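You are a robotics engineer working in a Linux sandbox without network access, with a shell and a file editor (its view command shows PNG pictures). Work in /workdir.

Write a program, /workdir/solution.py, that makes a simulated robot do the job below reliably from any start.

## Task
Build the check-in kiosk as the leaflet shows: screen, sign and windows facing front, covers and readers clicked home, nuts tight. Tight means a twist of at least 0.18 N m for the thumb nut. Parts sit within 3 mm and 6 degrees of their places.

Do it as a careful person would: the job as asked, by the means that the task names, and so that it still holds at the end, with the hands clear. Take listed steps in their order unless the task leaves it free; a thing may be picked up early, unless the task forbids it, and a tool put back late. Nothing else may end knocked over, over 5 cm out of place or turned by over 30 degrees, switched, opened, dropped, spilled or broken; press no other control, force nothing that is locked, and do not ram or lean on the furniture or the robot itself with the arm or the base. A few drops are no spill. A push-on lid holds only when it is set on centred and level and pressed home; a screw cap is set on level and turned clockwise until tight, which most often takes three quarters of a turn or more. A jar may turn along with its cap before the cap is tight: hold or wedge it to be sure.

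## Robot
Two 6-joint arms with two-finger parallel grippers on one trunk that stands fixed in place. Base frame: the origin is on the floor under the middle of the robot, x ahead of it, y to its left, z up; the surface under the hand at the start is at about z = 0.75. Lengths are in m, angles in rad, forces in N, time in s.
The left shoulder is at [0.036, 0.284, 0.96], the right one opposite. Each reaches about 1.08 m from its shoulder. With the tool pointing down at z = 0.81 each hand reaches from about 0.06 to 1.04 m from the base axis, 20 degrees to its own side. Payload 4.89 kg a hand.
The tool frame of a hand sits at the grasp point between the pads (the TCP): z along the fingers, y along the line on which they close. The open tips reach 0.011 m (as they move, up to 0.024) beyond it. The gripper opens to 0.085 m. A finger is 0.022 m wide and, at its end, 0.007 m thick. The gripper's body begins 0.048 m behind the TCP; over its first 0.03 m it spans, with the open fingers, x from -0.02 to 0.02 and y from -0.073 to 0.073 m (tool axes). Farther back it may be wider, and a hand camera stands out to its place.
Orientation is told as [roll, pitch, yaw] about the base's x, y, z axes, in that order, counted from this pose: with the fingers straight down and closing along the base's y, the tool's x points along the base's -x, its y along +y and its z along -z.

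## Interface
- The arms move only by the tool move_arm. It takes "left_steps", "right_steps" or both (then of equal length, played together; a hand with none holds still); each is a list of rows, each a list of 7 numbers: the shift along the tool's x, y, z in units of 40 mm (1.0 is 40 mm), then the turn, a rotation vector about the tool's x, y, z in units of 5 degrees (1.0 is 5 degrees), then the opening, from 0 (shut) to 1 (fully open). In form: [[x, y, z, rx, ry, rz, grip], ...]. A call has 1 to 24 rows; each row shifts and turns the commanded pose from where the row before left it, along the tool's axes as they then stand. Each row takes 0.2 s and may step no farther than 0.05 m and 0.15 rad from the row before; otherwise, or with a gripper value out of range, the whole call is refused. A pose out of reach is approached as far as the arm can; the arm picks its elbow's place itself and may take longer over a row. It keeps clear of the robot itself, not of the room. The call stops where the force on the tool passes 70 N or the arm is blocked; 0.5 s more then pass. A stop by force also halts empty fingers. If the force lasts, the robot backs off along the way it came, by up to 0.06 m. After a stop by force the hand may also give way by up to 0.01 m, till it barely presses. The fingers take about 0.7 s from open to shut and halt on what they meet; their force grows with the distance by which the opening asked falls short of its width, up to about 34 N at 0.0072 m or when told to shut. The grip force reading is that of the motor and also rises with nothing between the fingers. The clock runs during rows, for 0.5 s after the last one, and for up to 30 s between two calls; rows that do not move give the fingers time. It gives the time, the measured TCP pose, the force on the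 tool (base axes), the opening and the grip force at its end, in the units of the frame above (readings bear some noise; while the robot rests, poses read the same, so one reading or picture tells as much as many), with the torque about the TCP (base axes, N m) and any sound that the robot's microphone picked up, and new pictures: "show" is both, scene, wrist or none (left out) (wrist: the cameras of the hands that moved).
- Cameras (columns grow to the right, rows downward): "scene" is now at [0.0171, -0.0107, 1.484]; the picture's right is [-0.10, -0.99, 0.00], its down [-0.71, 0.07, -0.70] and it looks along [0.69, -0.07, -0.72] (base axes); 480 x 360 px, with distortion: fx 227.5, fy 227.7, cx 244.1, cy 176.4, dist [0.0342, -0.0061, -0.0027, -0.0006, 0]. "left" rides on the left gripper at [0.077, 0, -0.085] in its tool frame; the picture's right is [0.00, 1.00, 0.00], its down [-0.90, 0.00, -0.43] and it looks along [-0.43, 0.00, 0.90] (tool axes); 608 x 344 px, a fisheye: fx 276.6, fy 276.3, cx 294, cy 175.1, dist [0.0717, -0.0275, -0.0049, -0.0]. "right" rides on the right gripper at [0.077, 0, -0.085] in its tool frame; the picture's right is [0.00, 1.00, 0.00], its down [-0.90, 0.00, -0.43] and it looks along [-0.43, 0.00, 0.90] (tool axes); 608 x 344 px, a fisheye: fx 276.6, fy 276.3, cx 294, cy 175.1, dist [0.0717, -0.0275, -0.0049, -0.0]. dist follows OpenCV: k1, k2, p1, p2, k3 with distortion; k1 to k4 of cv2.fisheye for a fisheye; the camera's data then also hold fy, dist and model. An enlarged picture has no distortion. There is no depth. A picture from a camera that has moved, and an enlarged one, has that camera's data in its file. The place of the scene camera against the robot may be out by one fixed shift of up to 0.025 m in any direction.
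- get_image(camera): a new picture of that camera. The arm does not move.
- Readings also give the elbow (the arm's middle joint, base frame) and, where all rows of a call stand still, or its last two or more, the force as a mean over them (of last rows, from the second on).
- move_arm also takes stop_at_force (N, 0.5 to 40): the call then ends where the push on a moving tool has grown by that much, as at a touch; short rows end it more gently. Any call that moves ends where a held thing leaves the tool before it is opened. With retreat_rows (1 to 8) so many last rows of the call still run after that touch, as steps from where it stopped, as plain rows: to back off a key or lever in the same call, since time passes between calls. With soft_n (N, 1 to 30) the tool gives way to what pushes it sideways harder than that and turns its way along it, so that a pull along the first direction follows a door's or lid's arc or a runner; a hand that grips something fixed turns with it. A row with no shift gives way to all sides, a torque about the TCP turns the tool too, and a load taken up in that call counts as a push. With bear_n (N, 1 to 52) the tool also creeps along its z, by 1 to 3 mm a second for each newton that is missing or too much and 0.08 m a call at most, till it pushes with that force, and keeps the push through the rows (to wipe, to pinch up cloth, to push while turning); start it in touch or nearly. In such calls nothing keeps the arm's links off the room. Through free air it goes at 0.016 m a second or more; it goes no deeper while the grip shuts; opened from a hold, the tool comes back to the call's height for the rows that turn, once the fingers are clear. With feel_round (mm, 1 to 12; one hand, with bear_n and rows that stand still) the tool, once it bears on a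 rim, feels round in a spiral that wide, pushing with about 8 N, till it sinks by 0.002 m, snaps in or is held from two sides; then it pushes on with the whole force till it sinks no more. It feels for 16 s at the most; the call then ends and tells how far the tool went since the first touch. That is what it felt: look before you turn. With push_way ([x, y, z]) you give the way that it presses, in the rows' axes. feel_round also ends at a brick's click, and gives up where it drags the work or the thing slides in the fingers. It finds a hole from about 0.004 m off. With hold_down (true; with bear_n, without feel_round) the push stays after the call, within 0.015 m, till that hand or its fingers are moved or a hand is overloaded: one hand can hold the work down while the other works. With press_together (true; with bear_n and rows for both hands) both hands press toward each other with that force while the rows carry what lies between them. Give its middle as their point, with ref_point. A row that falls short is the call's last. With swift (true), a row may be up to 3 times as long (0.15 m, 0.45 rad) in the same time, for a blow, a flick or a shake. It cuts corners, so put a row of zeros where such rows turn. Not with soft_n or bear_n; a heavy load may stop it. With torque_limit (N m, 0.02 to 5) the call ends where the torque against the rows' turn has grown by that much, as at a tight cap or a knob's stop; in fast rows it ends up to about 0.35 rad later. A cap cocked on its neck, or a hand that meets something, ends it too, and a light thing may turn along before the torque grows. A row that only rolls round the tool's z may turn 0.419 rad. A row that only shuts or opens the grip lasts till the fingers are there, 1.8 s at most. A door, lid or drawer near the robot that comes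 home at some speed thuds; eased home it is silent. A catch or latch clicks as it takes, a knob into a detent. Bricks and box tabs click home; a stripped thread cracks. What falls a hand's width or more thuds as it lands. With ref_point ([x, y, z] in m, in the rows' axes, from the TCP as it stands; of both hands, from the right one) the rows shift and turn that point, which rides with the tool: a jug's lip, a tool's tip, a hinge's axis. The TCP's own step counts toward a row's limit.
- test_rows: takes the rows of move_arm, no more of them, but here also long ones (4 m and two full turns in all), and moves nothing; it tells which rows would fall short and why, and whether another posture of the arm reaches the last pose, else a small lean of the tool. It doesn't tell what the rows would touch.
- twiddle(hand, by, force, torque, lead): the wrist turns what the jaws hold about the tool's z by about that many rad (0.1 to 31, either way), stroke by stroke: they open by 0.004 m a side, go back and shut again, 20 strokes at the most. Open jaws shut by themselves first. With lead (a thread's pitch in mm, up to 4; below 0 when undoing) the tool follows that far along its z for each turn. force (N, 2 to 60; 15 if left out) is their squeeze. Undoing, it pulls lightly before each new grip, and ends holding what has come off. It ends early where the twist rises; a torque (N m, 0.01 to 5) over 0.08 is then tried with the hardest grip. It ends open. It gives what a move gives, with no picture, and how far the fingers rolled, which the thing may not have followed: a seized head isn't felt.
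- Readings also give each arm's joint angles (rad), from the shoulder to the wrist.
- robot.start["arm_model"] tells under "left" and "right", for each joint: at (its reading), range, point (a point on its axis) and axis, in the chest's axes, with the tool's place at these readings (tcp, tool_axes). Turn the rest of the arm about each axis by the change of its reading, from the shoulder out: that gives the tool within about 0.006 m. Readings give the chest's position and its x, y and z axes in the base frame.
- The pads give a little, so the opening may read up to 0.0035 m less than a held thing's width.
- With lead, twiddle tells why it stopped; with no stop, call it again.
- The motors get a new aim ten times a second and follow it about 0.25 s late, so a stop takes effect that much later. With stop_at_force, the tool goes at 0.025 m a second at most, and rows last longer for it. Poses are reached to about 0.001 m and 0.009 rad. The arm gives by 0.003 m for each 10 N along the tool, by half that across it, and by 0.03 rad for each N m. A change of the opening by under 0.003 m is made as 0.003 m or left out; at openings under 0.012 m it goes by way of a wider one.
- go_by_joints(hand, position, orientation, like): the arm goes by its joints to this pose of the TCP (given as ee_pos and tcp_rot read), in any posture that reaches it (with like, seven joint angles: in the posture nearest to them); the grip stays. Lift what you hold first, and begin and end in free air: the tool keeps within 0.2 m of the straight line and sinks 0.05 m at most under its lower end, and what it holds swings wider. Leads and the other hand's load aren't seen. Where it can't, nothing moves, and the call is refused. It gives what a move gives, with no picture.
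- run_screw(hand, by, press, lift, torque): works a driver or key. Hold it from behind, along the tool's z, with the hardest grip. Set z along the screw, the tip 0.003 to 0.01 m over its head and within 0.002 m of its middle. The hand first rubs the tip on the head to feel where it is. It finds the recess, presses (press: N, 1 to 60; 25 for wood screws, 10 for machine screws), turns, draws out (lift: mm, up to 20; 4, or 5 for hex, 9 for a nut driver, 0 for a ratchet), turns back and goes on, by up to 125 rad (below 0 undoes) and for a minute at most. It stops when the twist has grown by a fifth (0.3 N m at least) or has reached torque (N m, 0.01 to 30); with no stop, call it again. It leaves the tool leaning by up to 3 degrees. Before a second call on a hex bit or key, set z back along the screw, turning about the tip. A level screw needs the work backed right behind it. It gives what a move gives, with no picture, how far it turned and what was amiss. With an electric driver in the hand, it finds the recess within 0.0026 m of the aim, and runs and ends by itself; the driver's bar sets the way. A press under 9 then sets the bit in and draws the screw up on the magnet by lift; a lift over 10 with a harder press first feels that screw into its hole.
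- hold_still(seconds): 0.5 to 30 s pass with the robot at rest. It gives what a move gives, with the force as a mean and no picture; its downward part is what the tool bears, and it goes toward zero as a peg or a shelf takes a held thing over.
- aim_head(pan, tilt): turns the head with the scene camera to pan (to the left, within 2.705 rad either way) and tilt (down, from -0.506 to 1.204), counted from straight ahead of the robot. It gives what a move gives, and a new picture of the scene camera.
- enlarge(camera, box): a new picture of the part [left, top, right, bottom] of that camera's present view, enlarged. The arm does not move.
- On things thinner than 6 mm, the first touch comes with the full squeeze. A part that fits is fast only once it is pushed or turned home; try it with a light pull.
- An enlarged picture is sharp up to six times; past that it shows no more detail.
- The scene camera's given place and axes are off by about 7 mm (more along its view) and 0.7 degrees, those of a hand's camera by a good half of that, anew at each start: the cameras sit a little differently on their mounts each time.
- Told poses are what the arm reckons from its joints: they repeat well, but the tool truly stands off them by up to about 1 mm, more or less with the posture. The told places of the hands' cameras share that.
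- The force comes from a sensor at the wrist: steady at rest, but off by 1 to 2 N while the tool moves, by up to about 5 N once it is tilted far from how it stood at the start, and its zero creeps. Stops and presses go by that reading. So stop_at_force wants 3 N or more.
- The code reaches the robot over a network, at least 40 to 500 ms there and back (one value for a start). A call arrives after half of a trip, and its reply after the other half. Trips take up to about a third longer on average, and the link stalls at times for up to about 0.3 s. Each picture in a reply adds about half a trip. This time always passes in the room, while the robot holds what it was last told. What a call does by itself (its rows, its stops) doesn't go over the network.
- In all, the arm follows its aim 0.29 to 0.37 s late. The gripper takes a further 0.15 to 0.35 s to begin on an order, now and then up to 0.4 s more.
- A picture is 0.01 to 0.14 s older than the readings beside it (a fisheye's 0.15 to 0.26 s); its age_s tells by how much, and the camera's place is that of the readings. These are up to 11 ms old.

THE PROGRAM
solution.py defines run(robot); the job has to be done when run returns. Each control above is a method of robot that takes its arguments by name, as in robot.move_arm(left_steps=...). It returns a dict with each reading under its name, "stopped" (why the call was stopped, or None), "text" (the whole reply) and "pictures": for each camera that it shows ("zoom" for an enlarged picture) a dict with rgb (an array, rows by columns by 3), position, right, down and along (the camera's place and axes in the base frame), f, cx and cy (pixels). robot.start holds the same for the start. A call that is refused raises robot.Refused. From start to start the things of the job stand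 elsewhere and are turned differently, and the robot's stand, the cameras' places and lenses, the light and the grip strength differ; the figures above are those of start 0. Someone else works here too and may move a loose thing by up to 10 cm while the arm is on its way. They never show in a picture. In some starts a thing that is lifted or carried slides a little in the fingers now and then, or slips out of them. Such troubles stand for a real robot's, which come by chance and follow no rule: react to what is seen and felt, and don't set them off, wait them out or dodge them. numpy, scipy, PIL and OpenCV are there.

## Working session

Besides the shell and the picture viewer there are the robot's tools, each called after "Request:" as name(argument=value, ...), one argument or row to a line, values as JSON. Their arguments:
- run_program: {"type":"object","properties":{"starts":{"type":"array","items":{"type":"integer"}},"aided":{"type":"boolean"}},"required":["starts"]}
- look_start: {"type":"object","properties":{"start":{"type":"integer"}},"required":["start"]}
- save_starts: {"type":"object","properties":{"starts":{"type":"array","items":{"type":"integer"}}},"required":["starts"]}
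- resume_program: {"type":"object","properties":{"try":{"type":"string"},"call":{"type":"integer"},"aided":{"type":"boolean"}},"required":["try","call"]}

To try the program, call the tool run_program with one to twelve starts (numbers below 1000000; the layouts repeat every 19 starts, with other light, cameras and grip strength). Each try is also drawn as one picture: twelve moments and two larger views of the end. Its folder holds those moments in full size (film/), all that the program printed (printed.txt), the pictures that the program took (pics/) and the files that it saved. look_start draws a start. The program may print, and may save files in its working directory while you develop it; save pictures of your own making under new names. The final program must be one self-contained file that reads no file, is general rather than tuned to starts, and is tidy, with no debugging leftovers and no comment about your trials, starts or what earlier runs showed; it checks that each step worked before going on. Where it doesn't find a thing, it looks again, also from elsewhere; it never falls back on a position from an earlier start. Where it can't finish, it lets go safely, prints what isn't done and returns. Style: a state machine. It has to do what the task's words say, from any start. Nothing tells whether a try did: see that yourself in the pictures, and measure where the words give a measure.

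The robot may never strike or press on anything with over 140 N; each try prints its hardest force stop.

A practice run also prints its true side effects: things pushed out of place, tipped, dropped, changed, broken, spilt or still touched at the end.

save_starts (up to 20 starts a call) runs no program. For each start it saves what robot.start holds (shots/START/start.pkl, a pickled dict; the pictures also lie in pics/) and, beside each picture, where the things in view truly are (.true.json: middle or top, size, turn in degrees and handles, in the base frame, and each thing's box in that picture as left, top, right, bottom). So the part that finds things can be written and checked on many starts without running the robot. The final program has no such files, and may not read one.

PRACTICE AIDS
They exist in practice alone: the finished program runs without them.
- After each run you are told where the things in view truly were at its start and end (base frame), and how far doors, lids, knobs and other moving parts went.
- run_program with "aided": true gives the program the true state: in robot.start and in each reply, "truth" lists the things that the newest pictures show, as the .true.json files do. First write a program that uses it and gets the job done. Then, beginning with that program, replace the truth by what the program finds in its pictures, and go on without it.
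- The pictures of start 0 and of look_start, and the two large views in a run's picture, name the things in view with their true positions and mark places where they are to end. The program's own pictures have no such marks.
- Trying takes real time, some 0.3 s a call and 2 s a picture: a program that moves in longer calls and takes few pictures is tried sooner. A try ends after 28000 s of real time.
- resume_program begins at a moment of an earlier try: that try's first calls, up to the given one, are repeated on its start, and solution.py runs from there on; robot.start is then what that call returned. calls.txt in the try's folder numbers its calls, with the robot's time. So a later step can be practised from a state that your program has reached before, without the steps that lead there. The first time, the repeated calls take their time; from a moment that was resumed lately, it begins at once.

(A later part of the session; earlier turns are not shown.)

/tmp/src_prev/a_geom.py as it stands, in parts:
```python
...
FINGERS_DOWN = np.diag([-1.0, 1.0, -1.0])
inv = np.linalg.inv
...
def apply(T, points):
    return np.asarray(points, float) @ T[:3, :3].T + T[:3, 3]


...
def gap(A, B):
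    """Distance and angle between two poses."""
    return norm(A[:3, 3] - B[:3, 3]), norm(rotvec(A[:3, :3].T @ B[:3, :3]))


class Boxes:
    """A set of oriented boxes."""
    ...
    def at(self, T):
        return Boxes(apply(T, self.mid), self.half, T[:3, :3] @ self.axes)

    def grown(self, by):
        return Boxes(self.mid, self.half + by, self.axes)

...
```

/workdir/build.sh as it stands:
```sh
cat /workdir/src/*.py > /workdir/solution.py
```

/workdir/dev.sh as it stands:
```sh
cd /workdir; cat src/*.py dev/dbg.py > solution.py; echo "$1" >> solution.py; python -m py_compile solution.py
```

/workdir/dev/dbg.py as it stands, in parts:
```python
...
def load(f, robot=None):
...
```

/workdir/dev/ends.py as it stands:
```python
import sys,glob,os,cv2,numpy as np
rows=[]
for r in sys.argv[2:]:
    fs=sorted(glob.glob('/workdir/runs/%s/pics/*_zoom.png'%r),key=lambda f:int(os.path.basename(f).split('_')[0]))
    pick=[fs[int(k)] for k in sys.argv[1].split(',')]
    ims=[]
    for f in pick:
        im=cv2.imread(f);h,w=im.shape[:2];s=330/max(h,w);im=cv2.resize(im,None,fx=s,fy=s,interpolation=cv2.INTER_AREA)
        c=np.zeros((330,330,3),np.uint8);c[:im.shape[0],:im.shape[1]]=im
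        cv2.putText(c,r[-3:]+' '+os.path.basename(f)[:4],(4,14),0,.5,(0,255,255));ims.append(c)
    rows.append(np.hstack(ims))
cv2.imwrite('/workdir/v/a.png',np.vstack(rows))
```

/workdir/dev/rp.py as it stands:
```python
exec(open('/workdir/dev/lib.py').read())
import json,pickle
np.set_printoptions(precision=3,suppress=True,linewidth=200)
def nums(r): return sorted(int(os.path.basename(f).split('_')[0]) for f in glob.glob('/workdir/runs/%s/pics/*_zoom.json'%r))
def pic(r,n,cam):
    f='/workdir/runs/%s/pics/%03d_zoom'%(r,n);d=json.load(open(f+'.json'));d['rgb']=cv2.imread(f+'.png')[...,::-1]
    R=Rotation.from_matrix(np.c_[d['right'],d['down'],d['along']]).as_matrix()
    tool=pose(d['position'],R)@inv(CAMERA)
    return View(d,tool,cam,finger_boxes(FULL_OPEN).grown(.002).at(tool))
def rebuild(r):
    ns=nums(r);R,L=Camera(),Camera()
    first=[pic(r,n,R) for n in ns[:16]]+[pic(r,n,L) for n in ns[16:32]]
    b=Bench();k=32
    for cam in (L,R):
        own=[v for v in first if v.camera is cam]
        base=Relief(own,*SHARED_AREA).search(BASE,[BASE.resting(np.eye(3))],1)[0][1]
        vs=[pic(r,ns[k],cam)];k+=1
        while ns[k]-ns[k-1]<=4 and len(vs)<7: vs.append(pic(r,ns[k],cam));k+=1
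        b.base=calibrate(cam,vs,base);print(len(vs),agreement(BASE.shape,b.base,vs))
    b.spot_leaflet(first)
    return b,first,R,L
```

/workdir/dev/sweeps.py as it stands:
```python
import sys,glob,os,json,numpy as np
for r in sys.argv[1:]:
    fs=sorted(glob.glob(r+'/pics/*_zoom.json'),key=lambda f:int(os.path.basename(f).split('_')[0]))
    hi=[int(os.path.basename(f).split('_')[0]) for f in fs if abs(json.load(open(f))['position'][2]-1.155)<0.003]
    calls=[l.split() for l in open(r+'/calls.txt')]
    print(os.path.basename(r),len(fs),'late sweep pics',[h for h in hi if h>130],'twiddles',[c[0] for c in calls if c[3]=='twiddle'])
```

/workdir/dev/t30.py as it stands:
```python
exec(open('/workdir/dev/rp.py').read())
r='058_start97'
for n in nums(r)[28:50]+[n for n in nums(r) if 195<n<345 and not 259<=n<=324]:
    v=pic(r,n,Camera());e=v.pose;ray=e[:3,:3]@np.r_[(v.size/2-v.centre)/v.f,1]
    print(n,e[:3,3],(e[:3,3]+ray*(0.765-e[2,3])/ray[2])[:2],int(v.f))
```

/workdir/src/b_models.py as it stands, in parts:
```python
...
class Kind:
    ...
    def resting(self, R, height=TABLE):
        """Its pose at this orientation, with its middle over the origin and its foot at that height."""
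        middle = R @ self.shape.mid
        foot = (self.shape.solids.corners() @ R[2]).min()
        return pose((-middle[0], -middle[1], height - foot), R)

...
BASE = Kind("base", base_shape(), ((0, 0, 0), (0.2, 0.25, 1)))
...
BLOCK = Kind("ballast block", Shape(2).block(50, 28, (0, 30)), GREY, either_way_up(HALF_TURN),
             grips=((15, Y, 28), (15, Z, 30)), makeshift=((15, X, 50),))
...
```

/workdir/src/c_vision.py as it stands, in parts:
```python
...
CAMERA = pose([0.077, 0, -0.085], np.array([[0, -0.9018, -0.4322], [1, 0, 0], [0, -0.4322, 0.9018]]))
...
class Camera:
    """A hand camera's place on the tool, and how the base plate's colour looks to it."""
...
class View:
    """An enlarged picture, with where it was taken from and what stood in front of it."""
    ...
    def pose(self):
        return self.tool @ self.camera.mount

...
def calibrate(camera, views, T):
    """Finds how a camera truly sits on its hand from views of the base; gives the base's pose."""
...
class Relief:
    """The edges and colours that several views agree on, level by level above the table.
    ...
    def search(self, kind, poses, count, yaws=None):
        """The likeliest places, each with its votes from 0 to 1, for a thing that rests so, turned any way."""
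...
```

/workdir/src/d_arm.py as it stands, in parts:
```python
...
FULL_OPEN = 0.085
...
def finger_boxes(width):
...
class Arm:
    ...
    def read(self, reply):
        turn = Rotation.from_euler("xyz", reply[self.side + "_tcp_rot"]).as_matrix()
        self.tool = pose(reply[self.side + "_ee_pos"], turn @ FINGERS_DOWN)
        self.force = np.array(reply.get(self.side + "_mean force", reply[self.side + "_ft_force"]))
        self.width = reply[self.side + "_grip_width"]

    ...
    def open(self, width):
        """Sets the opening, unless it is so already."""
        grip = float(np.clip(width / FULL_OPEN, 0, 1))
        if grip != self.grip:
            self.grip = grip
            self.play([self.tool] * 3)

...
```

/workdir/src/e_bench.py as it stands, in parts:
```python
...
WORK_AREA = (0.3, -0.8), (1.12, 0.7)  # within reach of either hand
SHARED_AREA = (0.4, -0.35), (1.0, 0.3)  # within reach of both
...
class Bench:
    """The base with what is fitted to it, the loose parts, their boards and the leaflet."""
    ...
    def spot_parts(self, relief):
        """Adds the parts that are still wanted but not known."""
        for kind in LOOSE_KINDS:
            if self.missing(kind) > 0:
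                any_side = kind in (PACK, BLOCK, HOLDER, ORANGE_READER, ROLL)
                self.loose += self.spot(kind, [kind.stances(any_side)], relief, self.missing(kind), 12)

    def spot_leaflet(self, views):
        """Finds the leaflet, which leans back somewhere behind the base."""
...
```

View /workdir/v/b.png

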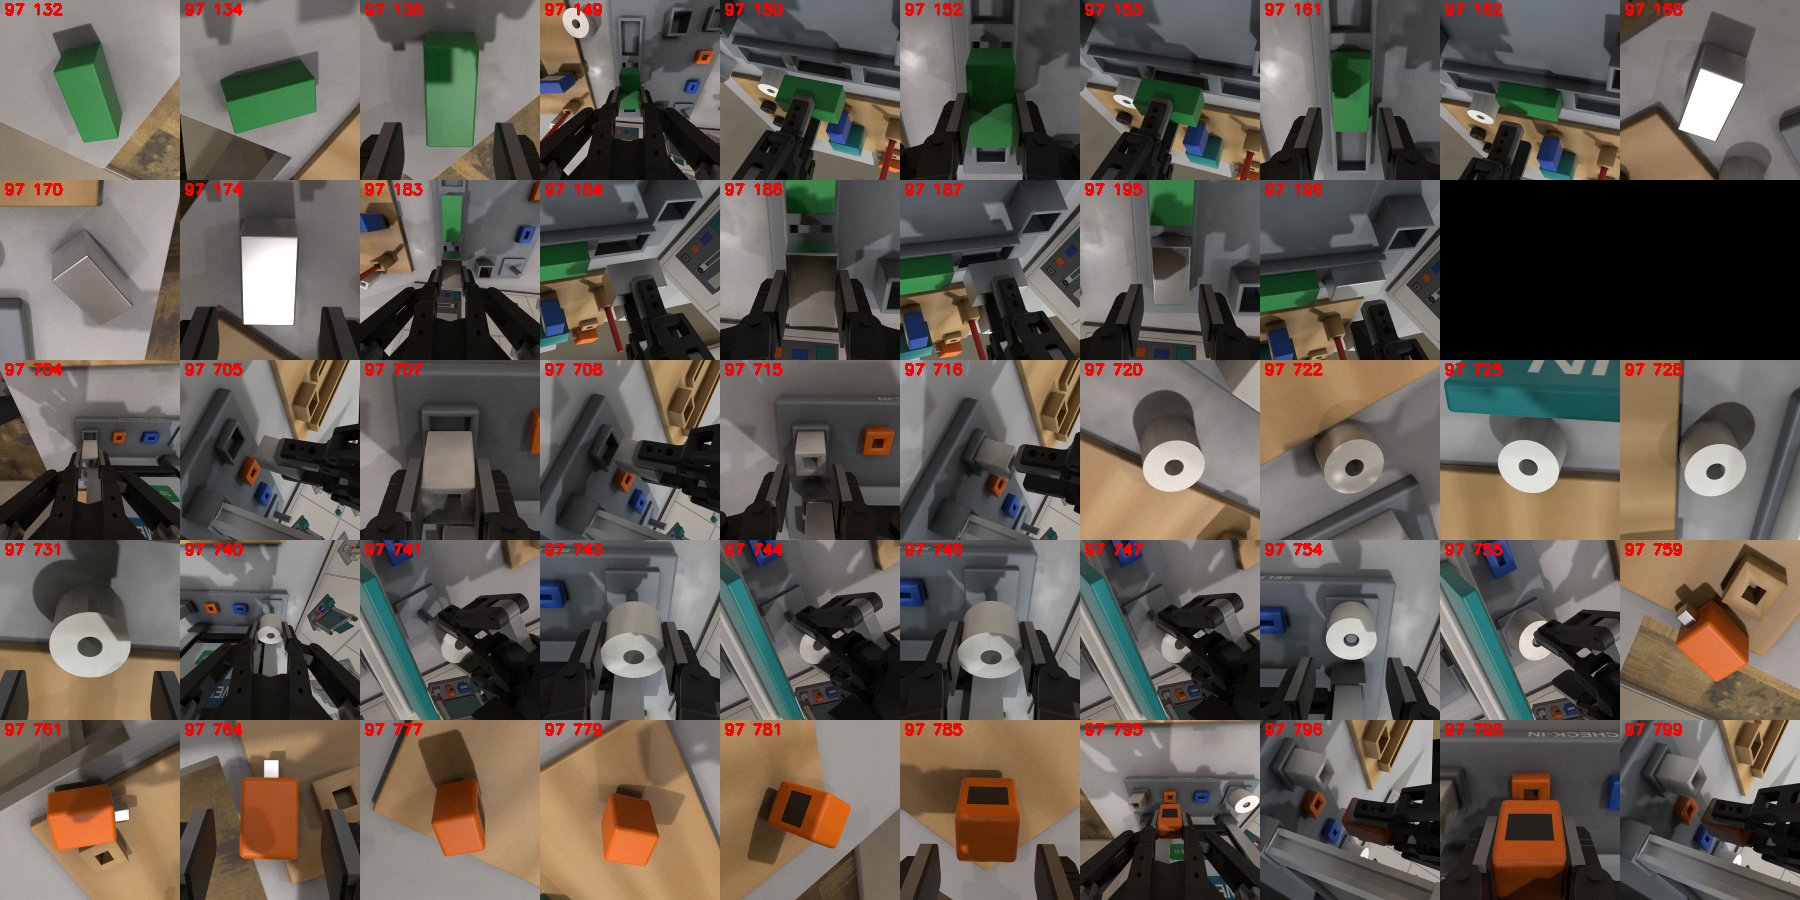

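```bash
cd /workdir; ./dev.sh "UNTIL=0
_spot=Bench.spot
def spot_(self,kind,groups,relief,count,tries,before=()):
    r=_spot(self,kind,groups,relief,count,tries,before);log('    spot',kind.name,[t.middle for t in r]);return r
Bench.spot=spot_
_ex=examine
def examine(kind,T,views,others):
    s,T2=_ex(kind,T,views,others)
    if kind is BLOCK: log('      ex',apply(T,kind.shape.mid),round(s,2),apply(T2,kind.shape.mid))
    return s,T2"
```

```text
(no output)
```

Request:
run_program(
  starts=[97],
  aided=true,
)

```text
start 97: the program ran to its end; ended at 177 s after 102 calls; force stops 0; side effects: none; picture: runs/059_start97/film.png
truly, at the start (base frame, m): kiosk base middle [0.74, -0.025, 0.772], turned 178.0 degrees; ballast block middle [0.595, -0.483, 0.765], turned -115.0 degrees; ballast block middle [0.557, -0.146, 0.765], turned -51.0 degrees; power pack middle [0.715, -0.52, 0.765], turned 134.0 degrees; frame post middle [0.763, 0.37, 0.845], turned -90.0 degrees; frame post middle [0.764, 0.179, 0.845], turned -90.0 degrees; tablet sill middle [0.648, 0.274, 0.767], turned -90.0 degrees; check-in tablet middle [0.828, 0.275, 0.811], turned -90.0 degrees; frame rail middle [0.702, 0.274, 0.769], turned -90.0 degrees; header sign middle [0.763, 0.275, 0.782], turned -90.0 degrees; label roll middle [0.645, -0.172, 0.764], turned 16.0 degrees; stylus holder middle [0.853, -0.275, 0.779], turned -123.0 degrees; stylus middle [0.817, -0.237, 0.806], turned -90.0 degrees; ballast cover middle [0.583, 0.274, 0.777], turned -90.0 degrees; thumb nut middle [0.593, -0.272, 0.766], turned -90.0 degrees; thumb nut middle [0.587, -0.346, 0.766], turned 77.0 degrees
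truly, at the end (base frame, m): kiosk base middle [0.74, -0.025, 0.772], turned 178.0 degrees; ballast block middle [0.595, -0.483, 0.765], turned -115.0 degrees; ballast block middle [0.557, -0.146, 0.765], turned -51.0 degrees; power pack middle [0.715, -0.52, 0.765], turned 134.0 degrees; frame post middle [0.763, 0.37, 0.845], turned -90.0 degrees; frame post middle [0.764, 0.179, 0.845], turned -90.0 degrees; tablet sill middle [0.648, 0.274, 0.767], turned -90.0 degrees; check-in tablet middle [0.828, 0.275, 0.811], turned -90.0 degrees; frame rail middle [0.702, 0.274, 0.769], turned -90.0 degrees; header sign middle [0.763, 0.275, 0.782], turned -90.0 degrees; label roll middle [0.645, -0.172, 0.764], turned 16.0 degrees; stylus holder middle [0.853, -0.275, 0.779], turned -123.0 degrees; stylus middle [0.817, -0.237, 0.806], turned -90.0 degrees; ballast cover middle [0.583, 0.274, 0.777], turned -90.0 degrees; thumb nut middle [0.593, -0.272, 0.766], turned -90.0 degrees; thumb nut middle [0.587, -0.346, 0.766], turned 77.0 degrees
[]
[] []
END t=176 real=261 cpu=192
```

```bash
cd /workdir; cp dev/final_v1.py solution.py; cat runs/059_start97/log.txt
```

```text
0 SURVEY 
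    spot post [array([0.764, 0.371, 0.846]), array([0.765, 0.18 , 0.845])]
    spot tablet [array([0.83 , 0.276, 0.811])]
    spot sign [array([0.767, 0.276, 0.783])]
    spot ballast cover [array([0.585, 0.274, 0.778])]
    spot rail [array([0.703, 0.275, 0.77 ])]
    spot sill [array([0.65 , 0.274, 0.768])]
    spot printer cover [array([ 0.738, -0.312,  0.78 ])]
    spot blue reader [array([ 0.739, -0.23 ,  0.784])]
    spot stylus [array([ 0.817, -0.237,  0.806])]
    spot power pack [array([ 0.715, -0.52 ,  0.766])]
    spot orange reader [array([ 0.808, -0.427,  0.774])]
    spot label roll [array([ 0.644, -0.172,  0.765])]
    spot thumb nut [array([ 0.592, -0.272,  0.768]), array([ 0.586, -0.346,  0.768])]
    spot stylus holder [array([ 0.853, -0.275,  0.78 ])]
      ex [ 0.594 -0.482  0.765] 0.65 [ 0.594 -0.483  0.765]
      ex [ 0.558 -0.146  0.765] 0.52 [ 0.559 -0.147  0.766]
      ex [0.938 0.052 0.769] 0.25 [0.937 0.051 0.767]
      ex [ 0.888 -0.038  0.769] 0.24 [ 0.888 -0.038  0.771]
      ex [ 0.886 -0.052  0.769] 0.34 [ 0.883 -0.048  0.773]
      ex [ 0.882 -0.088  0.767] 0.27 [ 0.885 -0.087  0.76 ]
      ex [ 0.89  -0.022  0.769] 0.21 [ 0.89  -0.022  0.769]
      ex [ 0.884 -0.07   0.767] 0.22 [ 0.886 -0.071  0.761]
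      ex [ 0.88  -0.102  0.767] 0.21 [ 0.882 -0.1    0.759]
      ex [ 0.892 -0.008  0.769] 0.18 [ 0.891 -0.007  0.771]
      ex [ 0.744 -0.126  0.768] 0.17 [ 0.743 -0.122  0.766]
      ex [0.856 0.278 0.767] 0.14 [0.856 0.275 0.768]
    spot ballast block [array([ 0.594, -0.483,  0.765]), array([ 0.559, -0.147,  0.766])]
68 CALIBRATE 
```

```bash
cd /workdir; sed -i 's/for n in nums(r)\[28:50\]+.*/for n in [n for n in nums(r) if 160<n<205 or 340<n<350]:/' dev/t30.py; OMP_NUM_THREADS=1 python dev/t30.py; sed -n 95,175p runs/058_start97/calls.txt | awk '{printf "%s:%s:%s ",$1,$2,substr($4,1,1)}'; echo; ls runs/058_start97/pics | grep png | head -120 | tr '\n' ' '
```

```text
161 [ 0.661 -0.091  0.928] [ 0.742 -0.095] 688
162 [0.842 0.161 0.918] [ 0.73  -0.103] 972
168 [ 0.456 -0.065  0.95 ] [ 0.551 -0.144] 1135
170 [ 0.576 -0.281  0.95 ] [ 0.559 -0.159] 1139
174 [ 0.508 -0.088  0.922] [ 0.555 -0.145] 1090
183 [ 0.729 -0.093  0.927] [ 0.84 -0.1 ] 283
184 [0.7   0.158 0.917] [ 0.845 -0.182] 1018
186 [ 0.73  -0.094  0.914] [ 0.821 -0.098] 717
187 [0.7   0.158 0.917] [ 0.829 -0.145] 1030
195 [ 0.73  -0.094  0.923] [ 0.814 -0.098] 674
196 [0.7   0.158 0.917] [ 0.813 -0.107] 1039
202 [ 1.051 -0.337  0.962] [ 1.102 -0.465] 1147
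204 [ 1.04  -0.586  0.961] [ 1.104 -0.452] 1135
341 [ 0.56  -0.353  0.952] [ 0.593 -0.476] 1136
343 [ 0.531 -0.601  0.953] [ 0.588 -0.488] 1145
347 [ 0.563 -0.555  0.922] [ 0.593 -0.486] 1099
95:160.3:m 96:160.7:e 97:163.5:m 98:163.9:e 99:169.9:m 100:172.8:m 101:173.1:e 102:175.3:m 103:211.2:m 104:213.2:m 105:213.6:e 106:218.1:m 107:218.4:e 108:223.8:m 109:226.3:m 110:226.6:e 111:228.5:m 112:232.0:m 113:234.0:m 114:237.3:m 115:243.1:m 116:249.1:m 117:250.3:m 118:252.0:m 119:252.4:e 120:253.0:e 121:255.6:m 122:255.9:e 123:256.5:e 124:259.6:m 125:262.8:m 126:264.9:m 127:267.5:m 128:270.0:m 129:272.4:m 130:272.8:e 131:273.4:e 132:279.6:m 133:280.8:m 134:283.9:m 135:286.3:m 136:286.7:e 137:291.8:m 138:292.1:e 139:300.9:m 140:303.4:m 141:303.7:e 142:305.7:m 143:308.9:m 144:311.0:m 145:314.2:m 146:319.7:m 147:324.3:m 148:325.9:m 149:326.3:e 150:327.0:e 151:329.8:m 152:330.1:e 153:330.7:e 154:333.8:m 155:337.0:m 156:339.1:m 157:341.8:m 158:344.2:m 159:346.6:m 160:347.0:e 161:347.6:e 162:352.3:m 163:358.5:m 164:360.8:m 165:363.2:m 166:363.6:e 167:367.5:m 168:367.8:e 169:386.2:m 170:391.4:m 171:391.8:e 172:410.0:m 173:410.3:e 174:423.7:m 175:424.1:e 
000_left.png 000_right.png 000_scene.png 006_zoom.png 009_zoom.png 011_zoom.png 014_zoom.png 016_zoom.png 019_zoom.png 021_zoom.png 024_zoom.png 026_zoom.png 029_zoom.png 031_zoom.png 034_zoom.png 036_zoom.png 039_zoom.png 041_zoom.png 044_zoom.png 048_zoom.png 050_zoom.png 053_zoom.png 055_zoom.png 058_zoom.png 060_zoom.png 063_zoom.png 065_zoom.png 068_zoom.png 070_zoom.png 073_zoom.png 075_zoom.png 078_zoom.png 080_zoom.png 083_zoom.png 085_zoom.png 088_zoom.png 090_zoom.png 093_zoom.png 095_zoom.png 099_zoom.png 101_zoom.png 104_zoom.png 109_zoom.png 112_zoom.png 114_zoom.png 116_zoom.png 120_zoom.png 123_zoom.png 127_zoom.png 132_zoom.png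 134_zoom.png 138_zoom.png 149_zoom.png 150_zoom.png 152_zoom.png 153_zoom.png 161_zoom.png 162_zoom.png 168_zoom.png 170_zoom.png 174_zoom.png 183_zoom.png 184_zoom.png 186_zoom.png 187_zoom.png 195_zoom.png 196_zoom.png 202_zoom.png 204_zoom.png 208_zoom.png 211_zoom.png 213_zoom.png 215_zoom.png 218_zoom.png 220_zoom.png 222_zoom.png 225_zoom.png 227_zoom.png 229_zoom.png 232_zoom.png 234_zoom.png 236_zoom.png 239_zoom.png 242_zoom.png 244_zoom.png 247_zoom.png 249_zoom.png 251_zoom.png 254_zoom.png 257_zoom.png 259_zoom.png 261_zoom.png 263_zoom.png 265_zoom.png 267_zoom.png 269_zoom.png 271_zoom.png 274_zoom.png 276_zoom.png 278_zoom.png 280_zoom.png 282_zoom.png 284_zoom.png 286_zoom.png 288_zoom.png 290_zoom.png 293_zoom.png 295_zoom.png 297_zoom.png 299_zoom.png 302_zoom.png 304_zoom.png 306_zoom.png 308_zoom.png 310_zoom.png 312_zoom.png 314_zoom.png 316_zoom.png 318_zoom.png 320_zoom.png 
```

```bash
cd /workdir; for n in 006 044 085 088 104 127; do md5sum runs/058_start97/pics/${n}_zoom.png runs/059_start97/pics/${n}_zoom.png | cut -c1-8 | tr '\n' ' '; cat runs/058_start97/pics/${n}_zoom.json | cut -c1-120; echo; cat runs/059_start97/pics/${n}_zoom.json | cut -c1-120; echo; done; sed -n 66,70p runs/058_start97/calls.txt; sed -n 66,70p runs/059_start97/calls.txt; sed -n 84,88p runs/058_start97/calls.txt; sed -n 84,88p runs/059_start97/calls.txt
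```

```text
d30c3d22 9e15bc5a {"position": [0.4437, -0.6411, 1.1551], "right": [-0.001, 1.0, -0.0005], "down": [0.9027, 0.0012, 0.4302], "along": [0.4

{"position": [0.4433, -0.641, 1.1542], "right": [-0.0008, 1.0, -0.0005], "down": [0.9028, 0.0009, 0.4301], "along": [0.4

6425512f dfa20be1 {"position": [0.4433, -0.1304, 1.1539], "right": [-0.001, 1.0, -0.0002], "down": [0.9026, 0.0009, 0.4305], "along": [0.4

{"position": [0.4434, -0.1312, 1.154], "right": [-0.0008, 1.0, -0.0003], "down": [0.9026, 0.0008, 0.4305], "along": [0.4

e8abfd34 26563c2b {"position": [0.4428, 0.0406, 1.154], "right": [-0.0028, 1.0, 0.0023], "down": [0.9025, 0.0015, 0.4308], "along": [0.430

{"position": [0.4424, 0.041, 1.1525], "right": [-0.0005, 1.0, 0.0043], "down": [0.9015, -0.0014, 0.4328], "along": [0.43

5a7f9d51 46539e9e {"position": [0.6475, -0.0269, 1.1159], "right": [-0.0036, 1.0, -0.0035], "down": [0.8787, 0.0048, 0.4774], "along": [0.

{"position": [0.6473, -0.0272, 1.1174], "right": [-0.001, 1.0, -0.0013], "down": [0.8779, 0.0015, 0.4789], "along": [0.4

85328f3c 1500a0f9 {"position": [0.8163, 0.0295, 1.0532], "right": [0.5964, -0.8027, -0.0001], "down": [-0.6838, -0.5082, 0.5235], "along":

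{"position": [0.8173, 0.0293, 1.0532], "right": [0.597, -0.8022, -0.0028], "down": [-0.6819, -0.5093, 0.525], "along": [

c6209012 f21ac5ed {"position": [0.8116, -0.0811, 1.0543], "right": [-0.5958, -0.8031, -0.0033], "down": [-0.6871, 0.5076, 0.5198], "along"

{"position": [0.8107, -0.0805, 1.0546], "right": [-0.5985, -0.8011, -0.0025], "down": [-0.6851, 0.5102, 0.5199], "along"

66 93.0 s enlarge
67 95.3 s move_arm
68 95.6 s enlarge
69 99.4 s move_arm
70 99.8 s enlarge
66 93.9 s enlarge
67 96.4 s move_arm
68 96.7 s enlarge
69 100.6 s move_arm
70 101.0 s enlarge
84 127.7 s move_arm
85 137.0 s move_arm
86 141.7 s move_arm
87 142.0 s enlarge
88 144.6 s move_arm
84 129.2 s move_arm
85 138.6 s move_arm
86 143.2 s move_arm
87 143.6 s enlarge
88 146.2 s move_arm
```

```bash
cd /workdir; cat > dev/t32.py <<'E'
exec(open('/workdir/dev/rp.py').read())
def camT(r,n):
    d=json.load(open('/workdir/runs/%s/pics/%03d_zoom.json'%(r,n)));return pose(d['position'],Rotation.from_matrix(np.c_[d['right'],d['down'],d['along']]).as_matrix())
vs=sorted(glob.glob('/workdir/runs/059_start97/vw/*.pkl'),key=lambda f:int(os.path.basename(f)[:-4]));M={'left':[],'right':[]}
for f,n in zip(vs,nums('059_start97')):
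    d=pickle.load(open(f,'rb'));M[d['side']].append(inv(d['tool'])@camT('059_start97',n))
for s in M:
    A=np.array(M[s]);M[s]=pose(A[:,:3,3].mean(0),Rotation.from_matrix(A[:,:3,:3]).mean().as_matrix());print(s,M[s][:3,3]*1e3,A[:,:3,3].std(0)*1e3,gap(M[s],CAMERA))
d=pickle.load(open(vs[5],'rb'));FB={}
for f in (vs[8],vs[24]):
    d=pickle.load(open(f,'rb'));FB[d['side']]=Boxes(*d['fingers'])[8:]
def pic(r,n,cam):
    f='/workdir/runs/%s/pics/%03d_zoom'%(r,n);d=json.load(open(f+'.json'));d['rgb']=cv2.imread(f+'.png')[...,::-1]
    T=camT(r,n)@inv(M[cam.side]);e=Rotation.from_matrix(T[:3,:3]@FINGERS_DOWN).as_euler('xyz').round(3)
    tool=pose(T[:3,3].round(4),Rotation.from_euler('xyz',e).as_matrix()@FINGERS_DOWN)
    return View(d,tool,cam,finger_boxes(FULL_OPEN).grown(.002).at(tool)+FB[cam.side])
r='058_start97';ns=nums(r);R,L=Camera(),Camera();R.side,L.side='right','left'
first=[pic(r,n,R) for n in ns[:16]]+[pic(r,n,L) for n in ns[16:32]];b=Bench()
for cam,k in ((L,32),(R,39)):
    own=[v for v in first if v.camera is cam]
    base=Relief(own,*SHARED_AREA).search(BASE,[BASE.resting(np.eye(3))],1)[0][1]
    b.base=calibrate(cam,[pic(r,n,cam) for n in ns[k:k+7]],base);print(b.base[:3,3],gap(cam.mount,CAMERA))
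b.spot_leaflet(first);print('leaflet',b.leaflet.mid)
_ex=examine
def examine(kind,T,views,others):
    s,T2=_ex(kind,T,views,others)
    if kind is BLOCK: print('      ex',apply(T,kind.shape.mid),round(s,2),apply(T2,kind.shape.mid))
    return s,T2
b.spot_parts(Relief(first,*WORK_AREA));print([(t.kind.name,t.middle) for t in b.loose])
E
OMP_NUM_THREADS=1 timeout 550 python dev/t32.py
```

```text
left [ 77.372   0.695 -83.367] [0.468 0.572 0.265] (np.float64(0.001812932521399083), np.float64(0.00204546312483159))
right [ 76.908  -0.435 -84.022] [0.256 0.289 0.124] (np.float64(0.0010745151138823671), np.float64(0.002187863073687202))
[ 0.741 -0.024  0.749] (np.float64(0.0070925240162943975), np.float64(0.01550099530340454))
[ 0.74  -0.026  0.749] (np.float64(0.0038795225859662146), np.float64(0.007956888200199946))
leaflet [[0.993 0.001 0.886]]
      ex [ 0.594 -0.484  0.765] 0.59 [ 0.594 -0.484  0.765]
      ex [ 0.558 -0.148  0.765] 0.48 [ 0.557 -0.147  0.764]
      ex [0.938 0.052 0.768] 0.25 [0.937 0.05  0.773]
      ex [ 0.886 -0.046  0.769] 0.23 [ 0.886 -0.045  0.766]
      ex [ 0.88  -0.094  0.767] 0.22 [ 0.882 -0.088  0.761]
      ex [ 0.882 -0.076  0.767] 0.25 [ 0.885 -0.076  0.756]
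      ex [ 0.888 -0.028  0.769] 0.24 [ 0.889 -0.025  0.767]
      ex [ 0.882 -0.06   0.77 ] 0.26 [ 0.885 -0.057  0.762]
      ex [ 0.742 -0.124  0.768] 0.19 [ 0.743 -0.125  0.768]
      ex [ 0.88  -0.112  0.768] 0.16 [ 0.881 -0.112  0.768]
      ex [0.854 0.286 0.767] 0.29 [0.851 0.294 0.78 ]
      ex [ 0.89  -0.012  0.769] 0.23 [ 0.893 -0.013  0.765]
[('post', array([0.765, 0.181, 0.844])), ('post', array([0.764, 0.372, 0.844])), ('tablet', array([0.83 , 0.278, 0.809])), ('sign', array([0.763, 0.276, 0.782])), ('ballast cover', array([0.584, 0.275, 0.777])), ('rail', array([0.702, 0.275, 0.769])), ('sill', array([0.649, 0.276, 0.767])), ('printer cover', array([ 0.739, -0.312,  0.78 ])), ('blue reader', array([ 0.74 , -0.23 ,  0.782])), ('stylus', array([ 0.816, -0.237,  0.805])), ('power pack', array([ 0.715, -0.52 ,  0.765])), ('orange reader', array([ 0.807, -0.428,  0.773])), ('label roll', array([ 0.644, -0.173,  0.764])), ('thumb nut', array([ 0.593, -0.273,  0.767])), ('thumb nut', array([ 0.587, -0.347,  0.767])), ('stylus holder', array([ 0.852, -0.275,  0.78 ])), ('ballast block', array([ 0.594, -0.484,  0.765])), ('ballast block', array([ 0.557, -0.147,  0.764]))]
```

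```bash
cd /workdir; ./build.sh; md5sum solution.py dev/final_v1.py; df -h . | tail -1
```

```text
f77ef06f8a6f0f1c1cad4827cdaf202b  solution.py
f77ef06f8a6f0f1c1cad4827cdaf202b  dev/final_v1.py
/dev/vda        252G   40G   42G  49% /
```

Request:
run_program(
  starts=[99,100,101,102,103,104],
)

```text
start 99: the program ran to its end; ended at 1933 s after 715 calls; force stops 0; side effects: none; picture: runs/060_start99/film.png
truly, at the start (base frame, m): kiosk base middle [0.723, -0.002, 0.772], turned 92.0 degrees; ballast block middle [0.562, -0.059, 0.765], turned -22.0 degrees; ballast block middle [0.762, -0.412, 0.774], turned -21.0 degrees; power pack middle [0.628, -0.415, 0.774], turned 135.0 degrees; frame post middle [0.765, 0.408, 0.845], turned -90.0 degrees; frame post middle [0.765, 0.216, 0.845], turned -90.0 degrees; tablet sill middle [0.65, 0.312, 0.767], turned -90.0 degrees; check-in tablet middle [0.83, 0.312, 0.811], turned -90.0 degrees; frame rail middle [0.703, 0.312, 0.769], turned -90.0 degrees; header sign middle [0.765, 0.312, 0.782], turned -90.0 degrees; label roll middle [0.543, -0.126, 0.764], turned -44.0 degrees; stylus holder middle [0.795, -0.352, 0.779], turned 35.0 degrees; stylus middle [0.817, -0.237, 0.806], turned -90.0 degrees; ballast cover middle [0.585, 0.312, 0.777], turned -90.0 degrees; thumb nut middle [0.577, -0.285, 0.766], turned -178.0 degrees; thumb nut middle [0.593, -0.352, 0.766], turned -90.0 degrees
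truly, at the end (base frame, m): kiosk base middle [0.723, -0.002, 0.772], turned 92.0 degrees; ballast block middle [0.658, -0.074, 0.779], turned 92.0 degrees; ballast block middle [0.653, 0.066, 0.779], turned 93.0 degrees; power pack middle [0.656, -0.005, 0.779], turned -88.0 degrees; frame post middle [0.72, 0.091, 0.85], turned 92.0 degrees; frame post middle [0.727, -0.094, 0.85], turned -88.0 degrees; tablet sill middle [0.723, -0.002, 0.8], turned 92.0 degrees; check-in tablet middle [0.723, -0.002, 0.86], turned 92.0 degrees; frame rail middle [0.722, -0.001, 0.924], turned 92.0 degrees; header sign middle [0.722, -0.001, 0.949], turned 92.0 degrees; label roll middle [0.792, -0.092, 0.783], turned 114.0 degrees; stylus holder middle [0.785, 0.101, 0.784], turned -87.0 degrees; stylus middle [0.785, 0.1, 0.815], turned -122.0 degrees; ballast cover middle [0.655, -0.004, 0.782], turned 92.0 degrees; thumb nut middle [0.727, -0.094, 0.933], turned 155.0 degrees; thumb nut middle [0.72, 0.091, 0.933], turned -44.0 degrees

start 100: the program ran to its end; ended at 2297 s after 817 calls; force stops 0; side effects: none; picture: runs/060_start100/film.png
truly, at the start (base frame, m): kiosk base middle [0.676, -0.044, 0.772], turned -91.0 degrees; ballast block middle [0.524, -0.084, 0.765], turned -35.0 degrees; ballast block middle [0.487, -0.228, 0.769], turned -85.0 degrees; power pack middle [0.591, -0.516, 0.769], turned -110.0 degrees; frame post middle [0.715, 0.358, 0.845], turned -90.0 degrees; frame post middle [0.715, 0.166, 0.845], turned -90.0 degrees; tablet sill middle [0.585, 0.231, 0.767], turned 92.0 degrees; check-in tablet middle [0.78, 0.262, 0.811], turned -90.0 degrees; frame rail middle [0.649, 0.234, 0.769], turned 82.0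 degrees; header sign middle [0.715, 0.262, 0.782], turned -90.0 degrees; label roll middle [0.649, -0.525, 0.764], turned -105.0 degrees; stylus holder middle [0.732, -0.218, 0.77], turned 40.0 degrees; stylus middle [0.767, -0.287, 0.806], turned -90.0 degrees; ballast cover middle [0.535, 0.262, 0.777], turned -90.0 degrees; thumb nut middle [0.543, -0.322, 0.766], turned -90.0 degrees; thumb nut middle [0.533, -0.384, 0.766], turned -60.0 degrees
truly, at the end (base frame, m): kiosk base middle [0.676, -0.044, 0.772], turned -91.0 degrees; ballast block middle [0.747, 0.024, 0.779], turned 89.0 degrees; ballast block middle [0.742, -0.116, 0.779], turned -91.0 degrees; power pack middle [0.745, -0.047, 0.779], turned -92.0 degrees; frame post middle [0.674, -0.136, 0.85], turned 88.0 degrees; frame post middle [0.679, 0.047, 0.85], turned -92.0 degrees; tablet sill middle [0.677, -0.044, 0.8], turned -91.0 degrees; check-in tablet middle [0.677, -0.045, 0.86], turned -91.0 degrees; frame rail middle [0.677, -0.044, 0.924], turned -91.0 degrees; header sign middle [0.677, -0.044, 0.949], turned -91.0 degrees; label roll middle [0.614, 0.051, 0.783], turned -100.0 degrees; stylus holder middle [0.608, -0.142, 0.784], turned -92.0 degrees; stylus middle [0.608, -0.143, 0.816], turned 9.0 degrees; ballast cover middle [0.744, -0.046, 0.782], turned -91.0 degrees; thumb nut middle [0.679, 0.047, 0.933], turned -94.0 degrees; thumb nut middle [0.674, -0.136, 0.933], turned 159.0 degrees

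start 101: the program ran to its end; ended at 2059 s after 697 calls; force stops 0; side effects: none; picture: runs/060_start101/film.png
truly, at the start (base frame, m): kiosk base middle [0.58, -0.104, 0.772], turned -85.0 degrees; ballast block middle [0.6, -0.479, 0.774], turned 153.0 degrees; ballast block middle [0.573, -0.548, 0.771], turned 120.0 degrees; power pack middle [0.406, -0.511, 0.774], turned -9.0 degrees; frame post middle [0.615, 0.308, 0.845], turned -90.0 degrees; frame post middle [0.615, 0.116, 0.845], turned -90.0 degrees; tablet sill middle [0.51, 0.181, 0.767], turned 85.0 degrees; check-in tablet middle [0.68, 0.212, 0.811], turned -90.0 degrees; frame rail middle [0.553, 0.212, 0.769], turned -90.0 degrees; header sign middle [0.615, 0.212, 0.782], turned -90.0 degrees; label roll middle [0.527, -0.612, 0.764], turned -54.0 degrees; stylus holder middle [0.706, -0.341, 0.779], turned -65.0 degrees; stylus middle [0.672, -0.338, 0.806], turned -91.0 degrees; ballast cover middle [0.435, 0.212, 0.777], turned -90.0 degrees; thumb nut middle [0.447, -0.367, 0.766], turned -91.0 degrees; thumb nut middle [0.448, -0.458, 0.766], turned 5.0 degrees
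truly, at the end (base frame, m): kiosk base middle [0.58, -0.104, 0.772], turned -85.0 degrees; ballast block middle [0.642, -0.028, 0.779], turned -85.0 degrees; ballast block middle [0.654, -0.168, 0.779], turned -85.0 degrees; power pack middle [0.648, -0.099, 0.779], turned 95.0 degrees; frame post middle [0.588, -0.196, 0.85], turned 94.0 degrees; frame post middle [0.572, -0.012, 0.85], turned -86.0 degrees; tablet sill middle [0.58, -0.103, 0.8], turned 95.0 degrees; check-in tablet middle [0.58, -0.104, 0.86], turned -85.0 degrees; frame rail middle [0.581, -0.103, 0.924], turned -85.0 degrees; header sign middle [0.581, -0.104, 0.949], turned -85.0 degrees; label roll middle [0.507, -0.015, 0.783], turned 3.0 degrees; stylus holder middle [0.523, -0.209, 0.784], turned 95.0 degrees; stylus middle [0.523, -0.209, 0.815], turned -74.0 degrees; ballast cover middle [0.648, -0.098, 0.782], turned -85.0 degrees; thumb nut middle [0.572, -0.012, 0.933], turned -90.0 degrees; thumb nut middle [0.588, -0.196, 0.933], turned 22.0 degrees

start 102: the program ran to its end; ended at 1987 s after 720 calls; force stops 0; side effects: none; picture: runs/060_start102/film.png
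truly, at the start (base frame, m): kiosk base middle [0.612, -0.09, 0.772], turned -154.0 degrees; ballast block middle [0.431, -0.361, 0.77], turned 29.0 degrees; ballast block middle [0.615, -0.268, 0.765], turned 180.0 degrees; power pack middle [0.42, -0.522, 0.764], turned 81.0 degrees; frame post middle [0.67, 0.297, 0.845], turned -91.0 degrees; frame post middle [0.667, 0.106, 0.845], turned -91.0 degrees; tablet sill middle [0.554, 0.203, 0.767], turned -91.0 degrees; check-in tablet middle [0.734, 0.2, 0.811], turned -91.0 degrees; frame rail middle [0.607, 0.202, 0.769], turned -91.0 degrees; header sign middle [0.669, 0.201, 0.782], turned -91.0 degrees; label roll middle [0.561, -0.59, 0.764], turned 88.0 degrees; stylus holder middle [0.714, -0.449, 0.779], turned -130.0 degrees; stylus middle [0.717, -0.337, 0.806], turned -90.0 degrees; ballast cover middle [0.489, 0.204, 0.777], turned -91.0 degrees; thumb nut middle [0.5, -0.385, 0.766], turned -136.0 degrees; thumb nut middle [0.513, -0.453, 0.766], turned -172.0 degrees
truly, at the end (base frame, m): kiosk base middle [0.612, -0.09, 0.772], turned -154.0 degrees; ballast block middle [0.579, -0.182, 0.779], turned 26.0 degrees; ballast block middle [0.705, -0.12, 0.779], turned -154.0 degrees; power pack middle [0.642, -0.151, 0.779], turned -154.0 degrees; frame post middle [0.53, -0.13, 0.85], turned -154.0 degrees; frame post middle [0.694, -0.049, 0.85], turned 25.0 degrees; tablet sill middle [0.612, -0.09, 0.8], turned 26.0 degrees; check-in tablet middle [0.612, -0.09, 0.86], turned -154.0 degrees; frame rail middle [0.612, -0.09, 0.925], turned 26.0 degrees; header sign middle [0.612, -0.09, 0.949], turned -154.0 degrees; label roll middle [0.667, 0.012, 0.783], turned 69.0 degrees; stylus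 holder middle [0.493, -0.074, 0.784], turned -154.0 degrees; stylus middle [0.494, -0.075, 0.815], turned -165.0 degrees; ballast cover middle [0.642, -0.151, 0.782], turned 26.0 degrees; thumb nut middle [0.694, -0.049, 0.933], turned -130.0 degrees; thumb nut middle [0.53, -0.13, 0.934], turned 134.0 degrees

start 103: the program ran to its end; ended at 2189 s after 803 calls; force stops 0; side effects: none; picture: runs/060_start103/film.png
truly, at the start (base frame, m): kiosk base middle [0.615, -0.027, 0.772], turned 25.0 degrees; ballast block middle [0.592, -0.219, 0.77], turned 78.0 degrees; ballast block middle [0.436, -0.211, 0.765], turned 163.0 degrees; power pack middle [0.461, -0.458, 0.774], turned -165.0 degrees; frame post middle [0.665, 0.358, 0.845], turned -90.0 degrees; frame post middle [0.665, 0.166, 0.845], turned -90.0 degrees; tablet sill middle [0.557, 0.288, 0.767], turned -97.0 degrees; check-in tablet middle [0.73, 0.262, 0.811], turned -90.0 degrees; frame rail middle [0.603, 0.262, 0.769], turned -90.0 degrees; header sign middle [0.665, 0.262, 0.782], turned -90.0 degrees; label roll middle [0.566, -0.476, 0.773], turned -65.0 degrees; stylus holder middle [0.754, -0.225, 0.77], turned 152.0 degrees; stylus middle [0.717, -0.287, 0.806], turned -90.0 degrees; ballast cover middle [0.485, 0.262, 0.777], turned -90.0 degrees; thumb nut middle [0.493, -0.322, 0.766], turned -90.0 degrees; thumb nut middle [0.493, -0.402, 0.766], turned -90.0 degrees
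truly, at the end (base frame, m): kiosk base middle [0.615, -0.027, 0.772], turned 25.0 degrees; ballast block middle [0.651, 0.064, 0.779], turned 25.0 degrees; ballast block middle [0.523, 0.005, 0.779], turned -156.0 degrees; power pack middle [0.587, 0.034, 0.779], turned -156.0 degrees; frame post middle [0.699, 0.011, 0.85], turned -155.0 degrees; frame post middle [0.532, -0.066, 0.85], turned 24.0 degrees; tablet sill middle [0.615, -0.027, 0.8], turned -155.0 degrees; check-in tablet middle [0.615, -0.028, 0.86], turned 25.0 degrees; frame rail middle [0.615, -0.028, 0.924], turned 25.0 degrees; header sign middle [0.615, -0.028, 0.949], turned 25.0 degrees; label roll middle [0.558, -0.127, 0.783], turned 88.0 degrees; stylus holder middle [0.734, -0.045, 0.784], turned -155.0 degrees; stylus middle [0.734, -0.046, 0.815], turned 35.0 degrees; ballast cover middle [0.587, 0.034, 0.782], turned 25.0 degrees; thumb nut middle [0.532, -0.066, 0.933], turned -72.0 degrees; thumb nut middle [0.699, 0.011, 0.933], turned -74.0 degrees

start 104: the program ran to its end; ended at 2176 s after 721 calls; force stops 0; side effects: none; picture: runs/060_start104/film.png
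truly, at the start (base frame, m): kiosk base middle [0.707, -0.161, 0.772], turned -102.0 degrees; ballast block middle [0.522, -0.152, 0.765], turned 51.0 degrees; ballast block middle [0.651, -0.665, 0.765], turned 15.0 degrees; power pack middle [0.476, -0.457, 0.765], turned 98.0 degrees; frame post middle [0.715, 0.258, 0.845], turned -90.0 degrees; frame post middle [0.715, 0.066, 0.845], turned -90.0 degrees; tablet sill middle [0.6, 0.162, 0.767], turned -90.0 degrees; check-in tablet middle [0.78, 0.162, 0.811], turned -90.0 degrees; frame rail middle [0.653, 0.162, 0.769], turned -90.0 degrees; header sign middle [0.715, 0.162, 0.782], turned -90.0 degrees; label roll middle [0.485, -0.376, 0.764], turned -107.0 degrees; stylus holder middle [0.786, -0.421, 0.779], turned -57.0 degrees; stylus middle [0.767, -0.387, 0.806], turned -90.0 degrees; ballast cover middle [0.535, 0.162, 0.777], turned -90.0 degrees; thumb nut middle [0.543, -0.422, 0.766], turned -90.0 degrees; thumb nut middle [0.543, -0.502, 0.766], turned -90.0 degrees
truly, at the end (base frame, m): kiosk base middle [0.707, -0.161, 0.772], turned -102.0 degrees; ballast block middle [0.788, -0.107, 0.779], turned 78.0 degrees; ballast block middle [0.758, -0.244, 0.779], turned 77.0 degrees; power pack middle [0.774, -0.175, 0.779], turned -102.0 degrees; frame post middle [0.687, -0.251, 0.85], turned -103.0 degrees; frame post middle [0.726, -0.071, 0.85], turned -103.0 degrees; tablet sill middle [0.707, -0.162, 0.8], turned 78.0 degrees; check-in tablet middle [0.707, -0.161, 0.86], turned -102.0 degrees; frame rail middle [0.707, -0.161, 0.924], turned -102.0 degrees; header sign middle [0.707, -0.161, 0.949], turned -103.0 degrees; label roll middle [0.663, -0.055, 0.783], turned -119.0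 degrees; stylus holder middle [0.621, -0.245, 0.784], turned 167.0 degrees; stylus middle [0.62, -0.243, 0.816], turned -95.0 degrees; ballast cover middle [0.773, -0.176, 0.782], turned -102.0 degrees; thumb nut middle [0.726, -0.071, 0.933], turned -102.0 degrees; thumb nut middle [0.687, -0.251, 0.933], turned -129.0 degrees
```

```bash
cd /workdir; for s in 99 100 101 102 103 104; do echo "== $s: $(cat runs/060_start$s/printed.txt | head -20)"; done; python dev/sweeps.py runs/060_*; python dev/ends.py ' -25,-14,-11,-10,-6,-2,-1' 060_start99 060_start100 060_start101 060_start102 060_start103 060_start104; python - <<'E'
import cv2,numpy as np
a=cv2.imread('/workdir/v/a.png');cv2.imwrite('/workdir/v/a.png',cv2.resize(np.clip(a*1.4,0,255).astype(np.uint8),(1750,1500),interpolation=cv2.INTER_AREA))
E
```

```text
== 99: 
== 100: 
== 101: 
== 102: 
== 103: 
== 104: 
060_start100 246 late sweep pics [359, 363, 365, 367, 369, 371, 373, 407, 410, 427, 822, 825, 827, 829, 831, 833, 835, 837] twiddles ['488', '489', '490', '518', '519', '520']
060_start101 212 late sweep pics [347, 350, 368] twiddles ['424', '425', '426', '457', '458', '459']
060_start102 218 late sweep pics [] twiddles ['438', '439', '440', '469', '470', '471']
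060_start103 248 late sweep pics [508, 510, 512, 514, 516, 518, 520, 522, 789, 791, 793, 795, 797, 799, 801, 803, 805] twiddles ['432', '433', '434', '496', '497', '498']
060_start104 220 late sweep pics [] twiddles ['434', '435', '436', '464', '465', '466']
060_start99 216 late sweep pics [343, 346, 364] twiddles ['426', '427', '428', '460', '461', '462']
```

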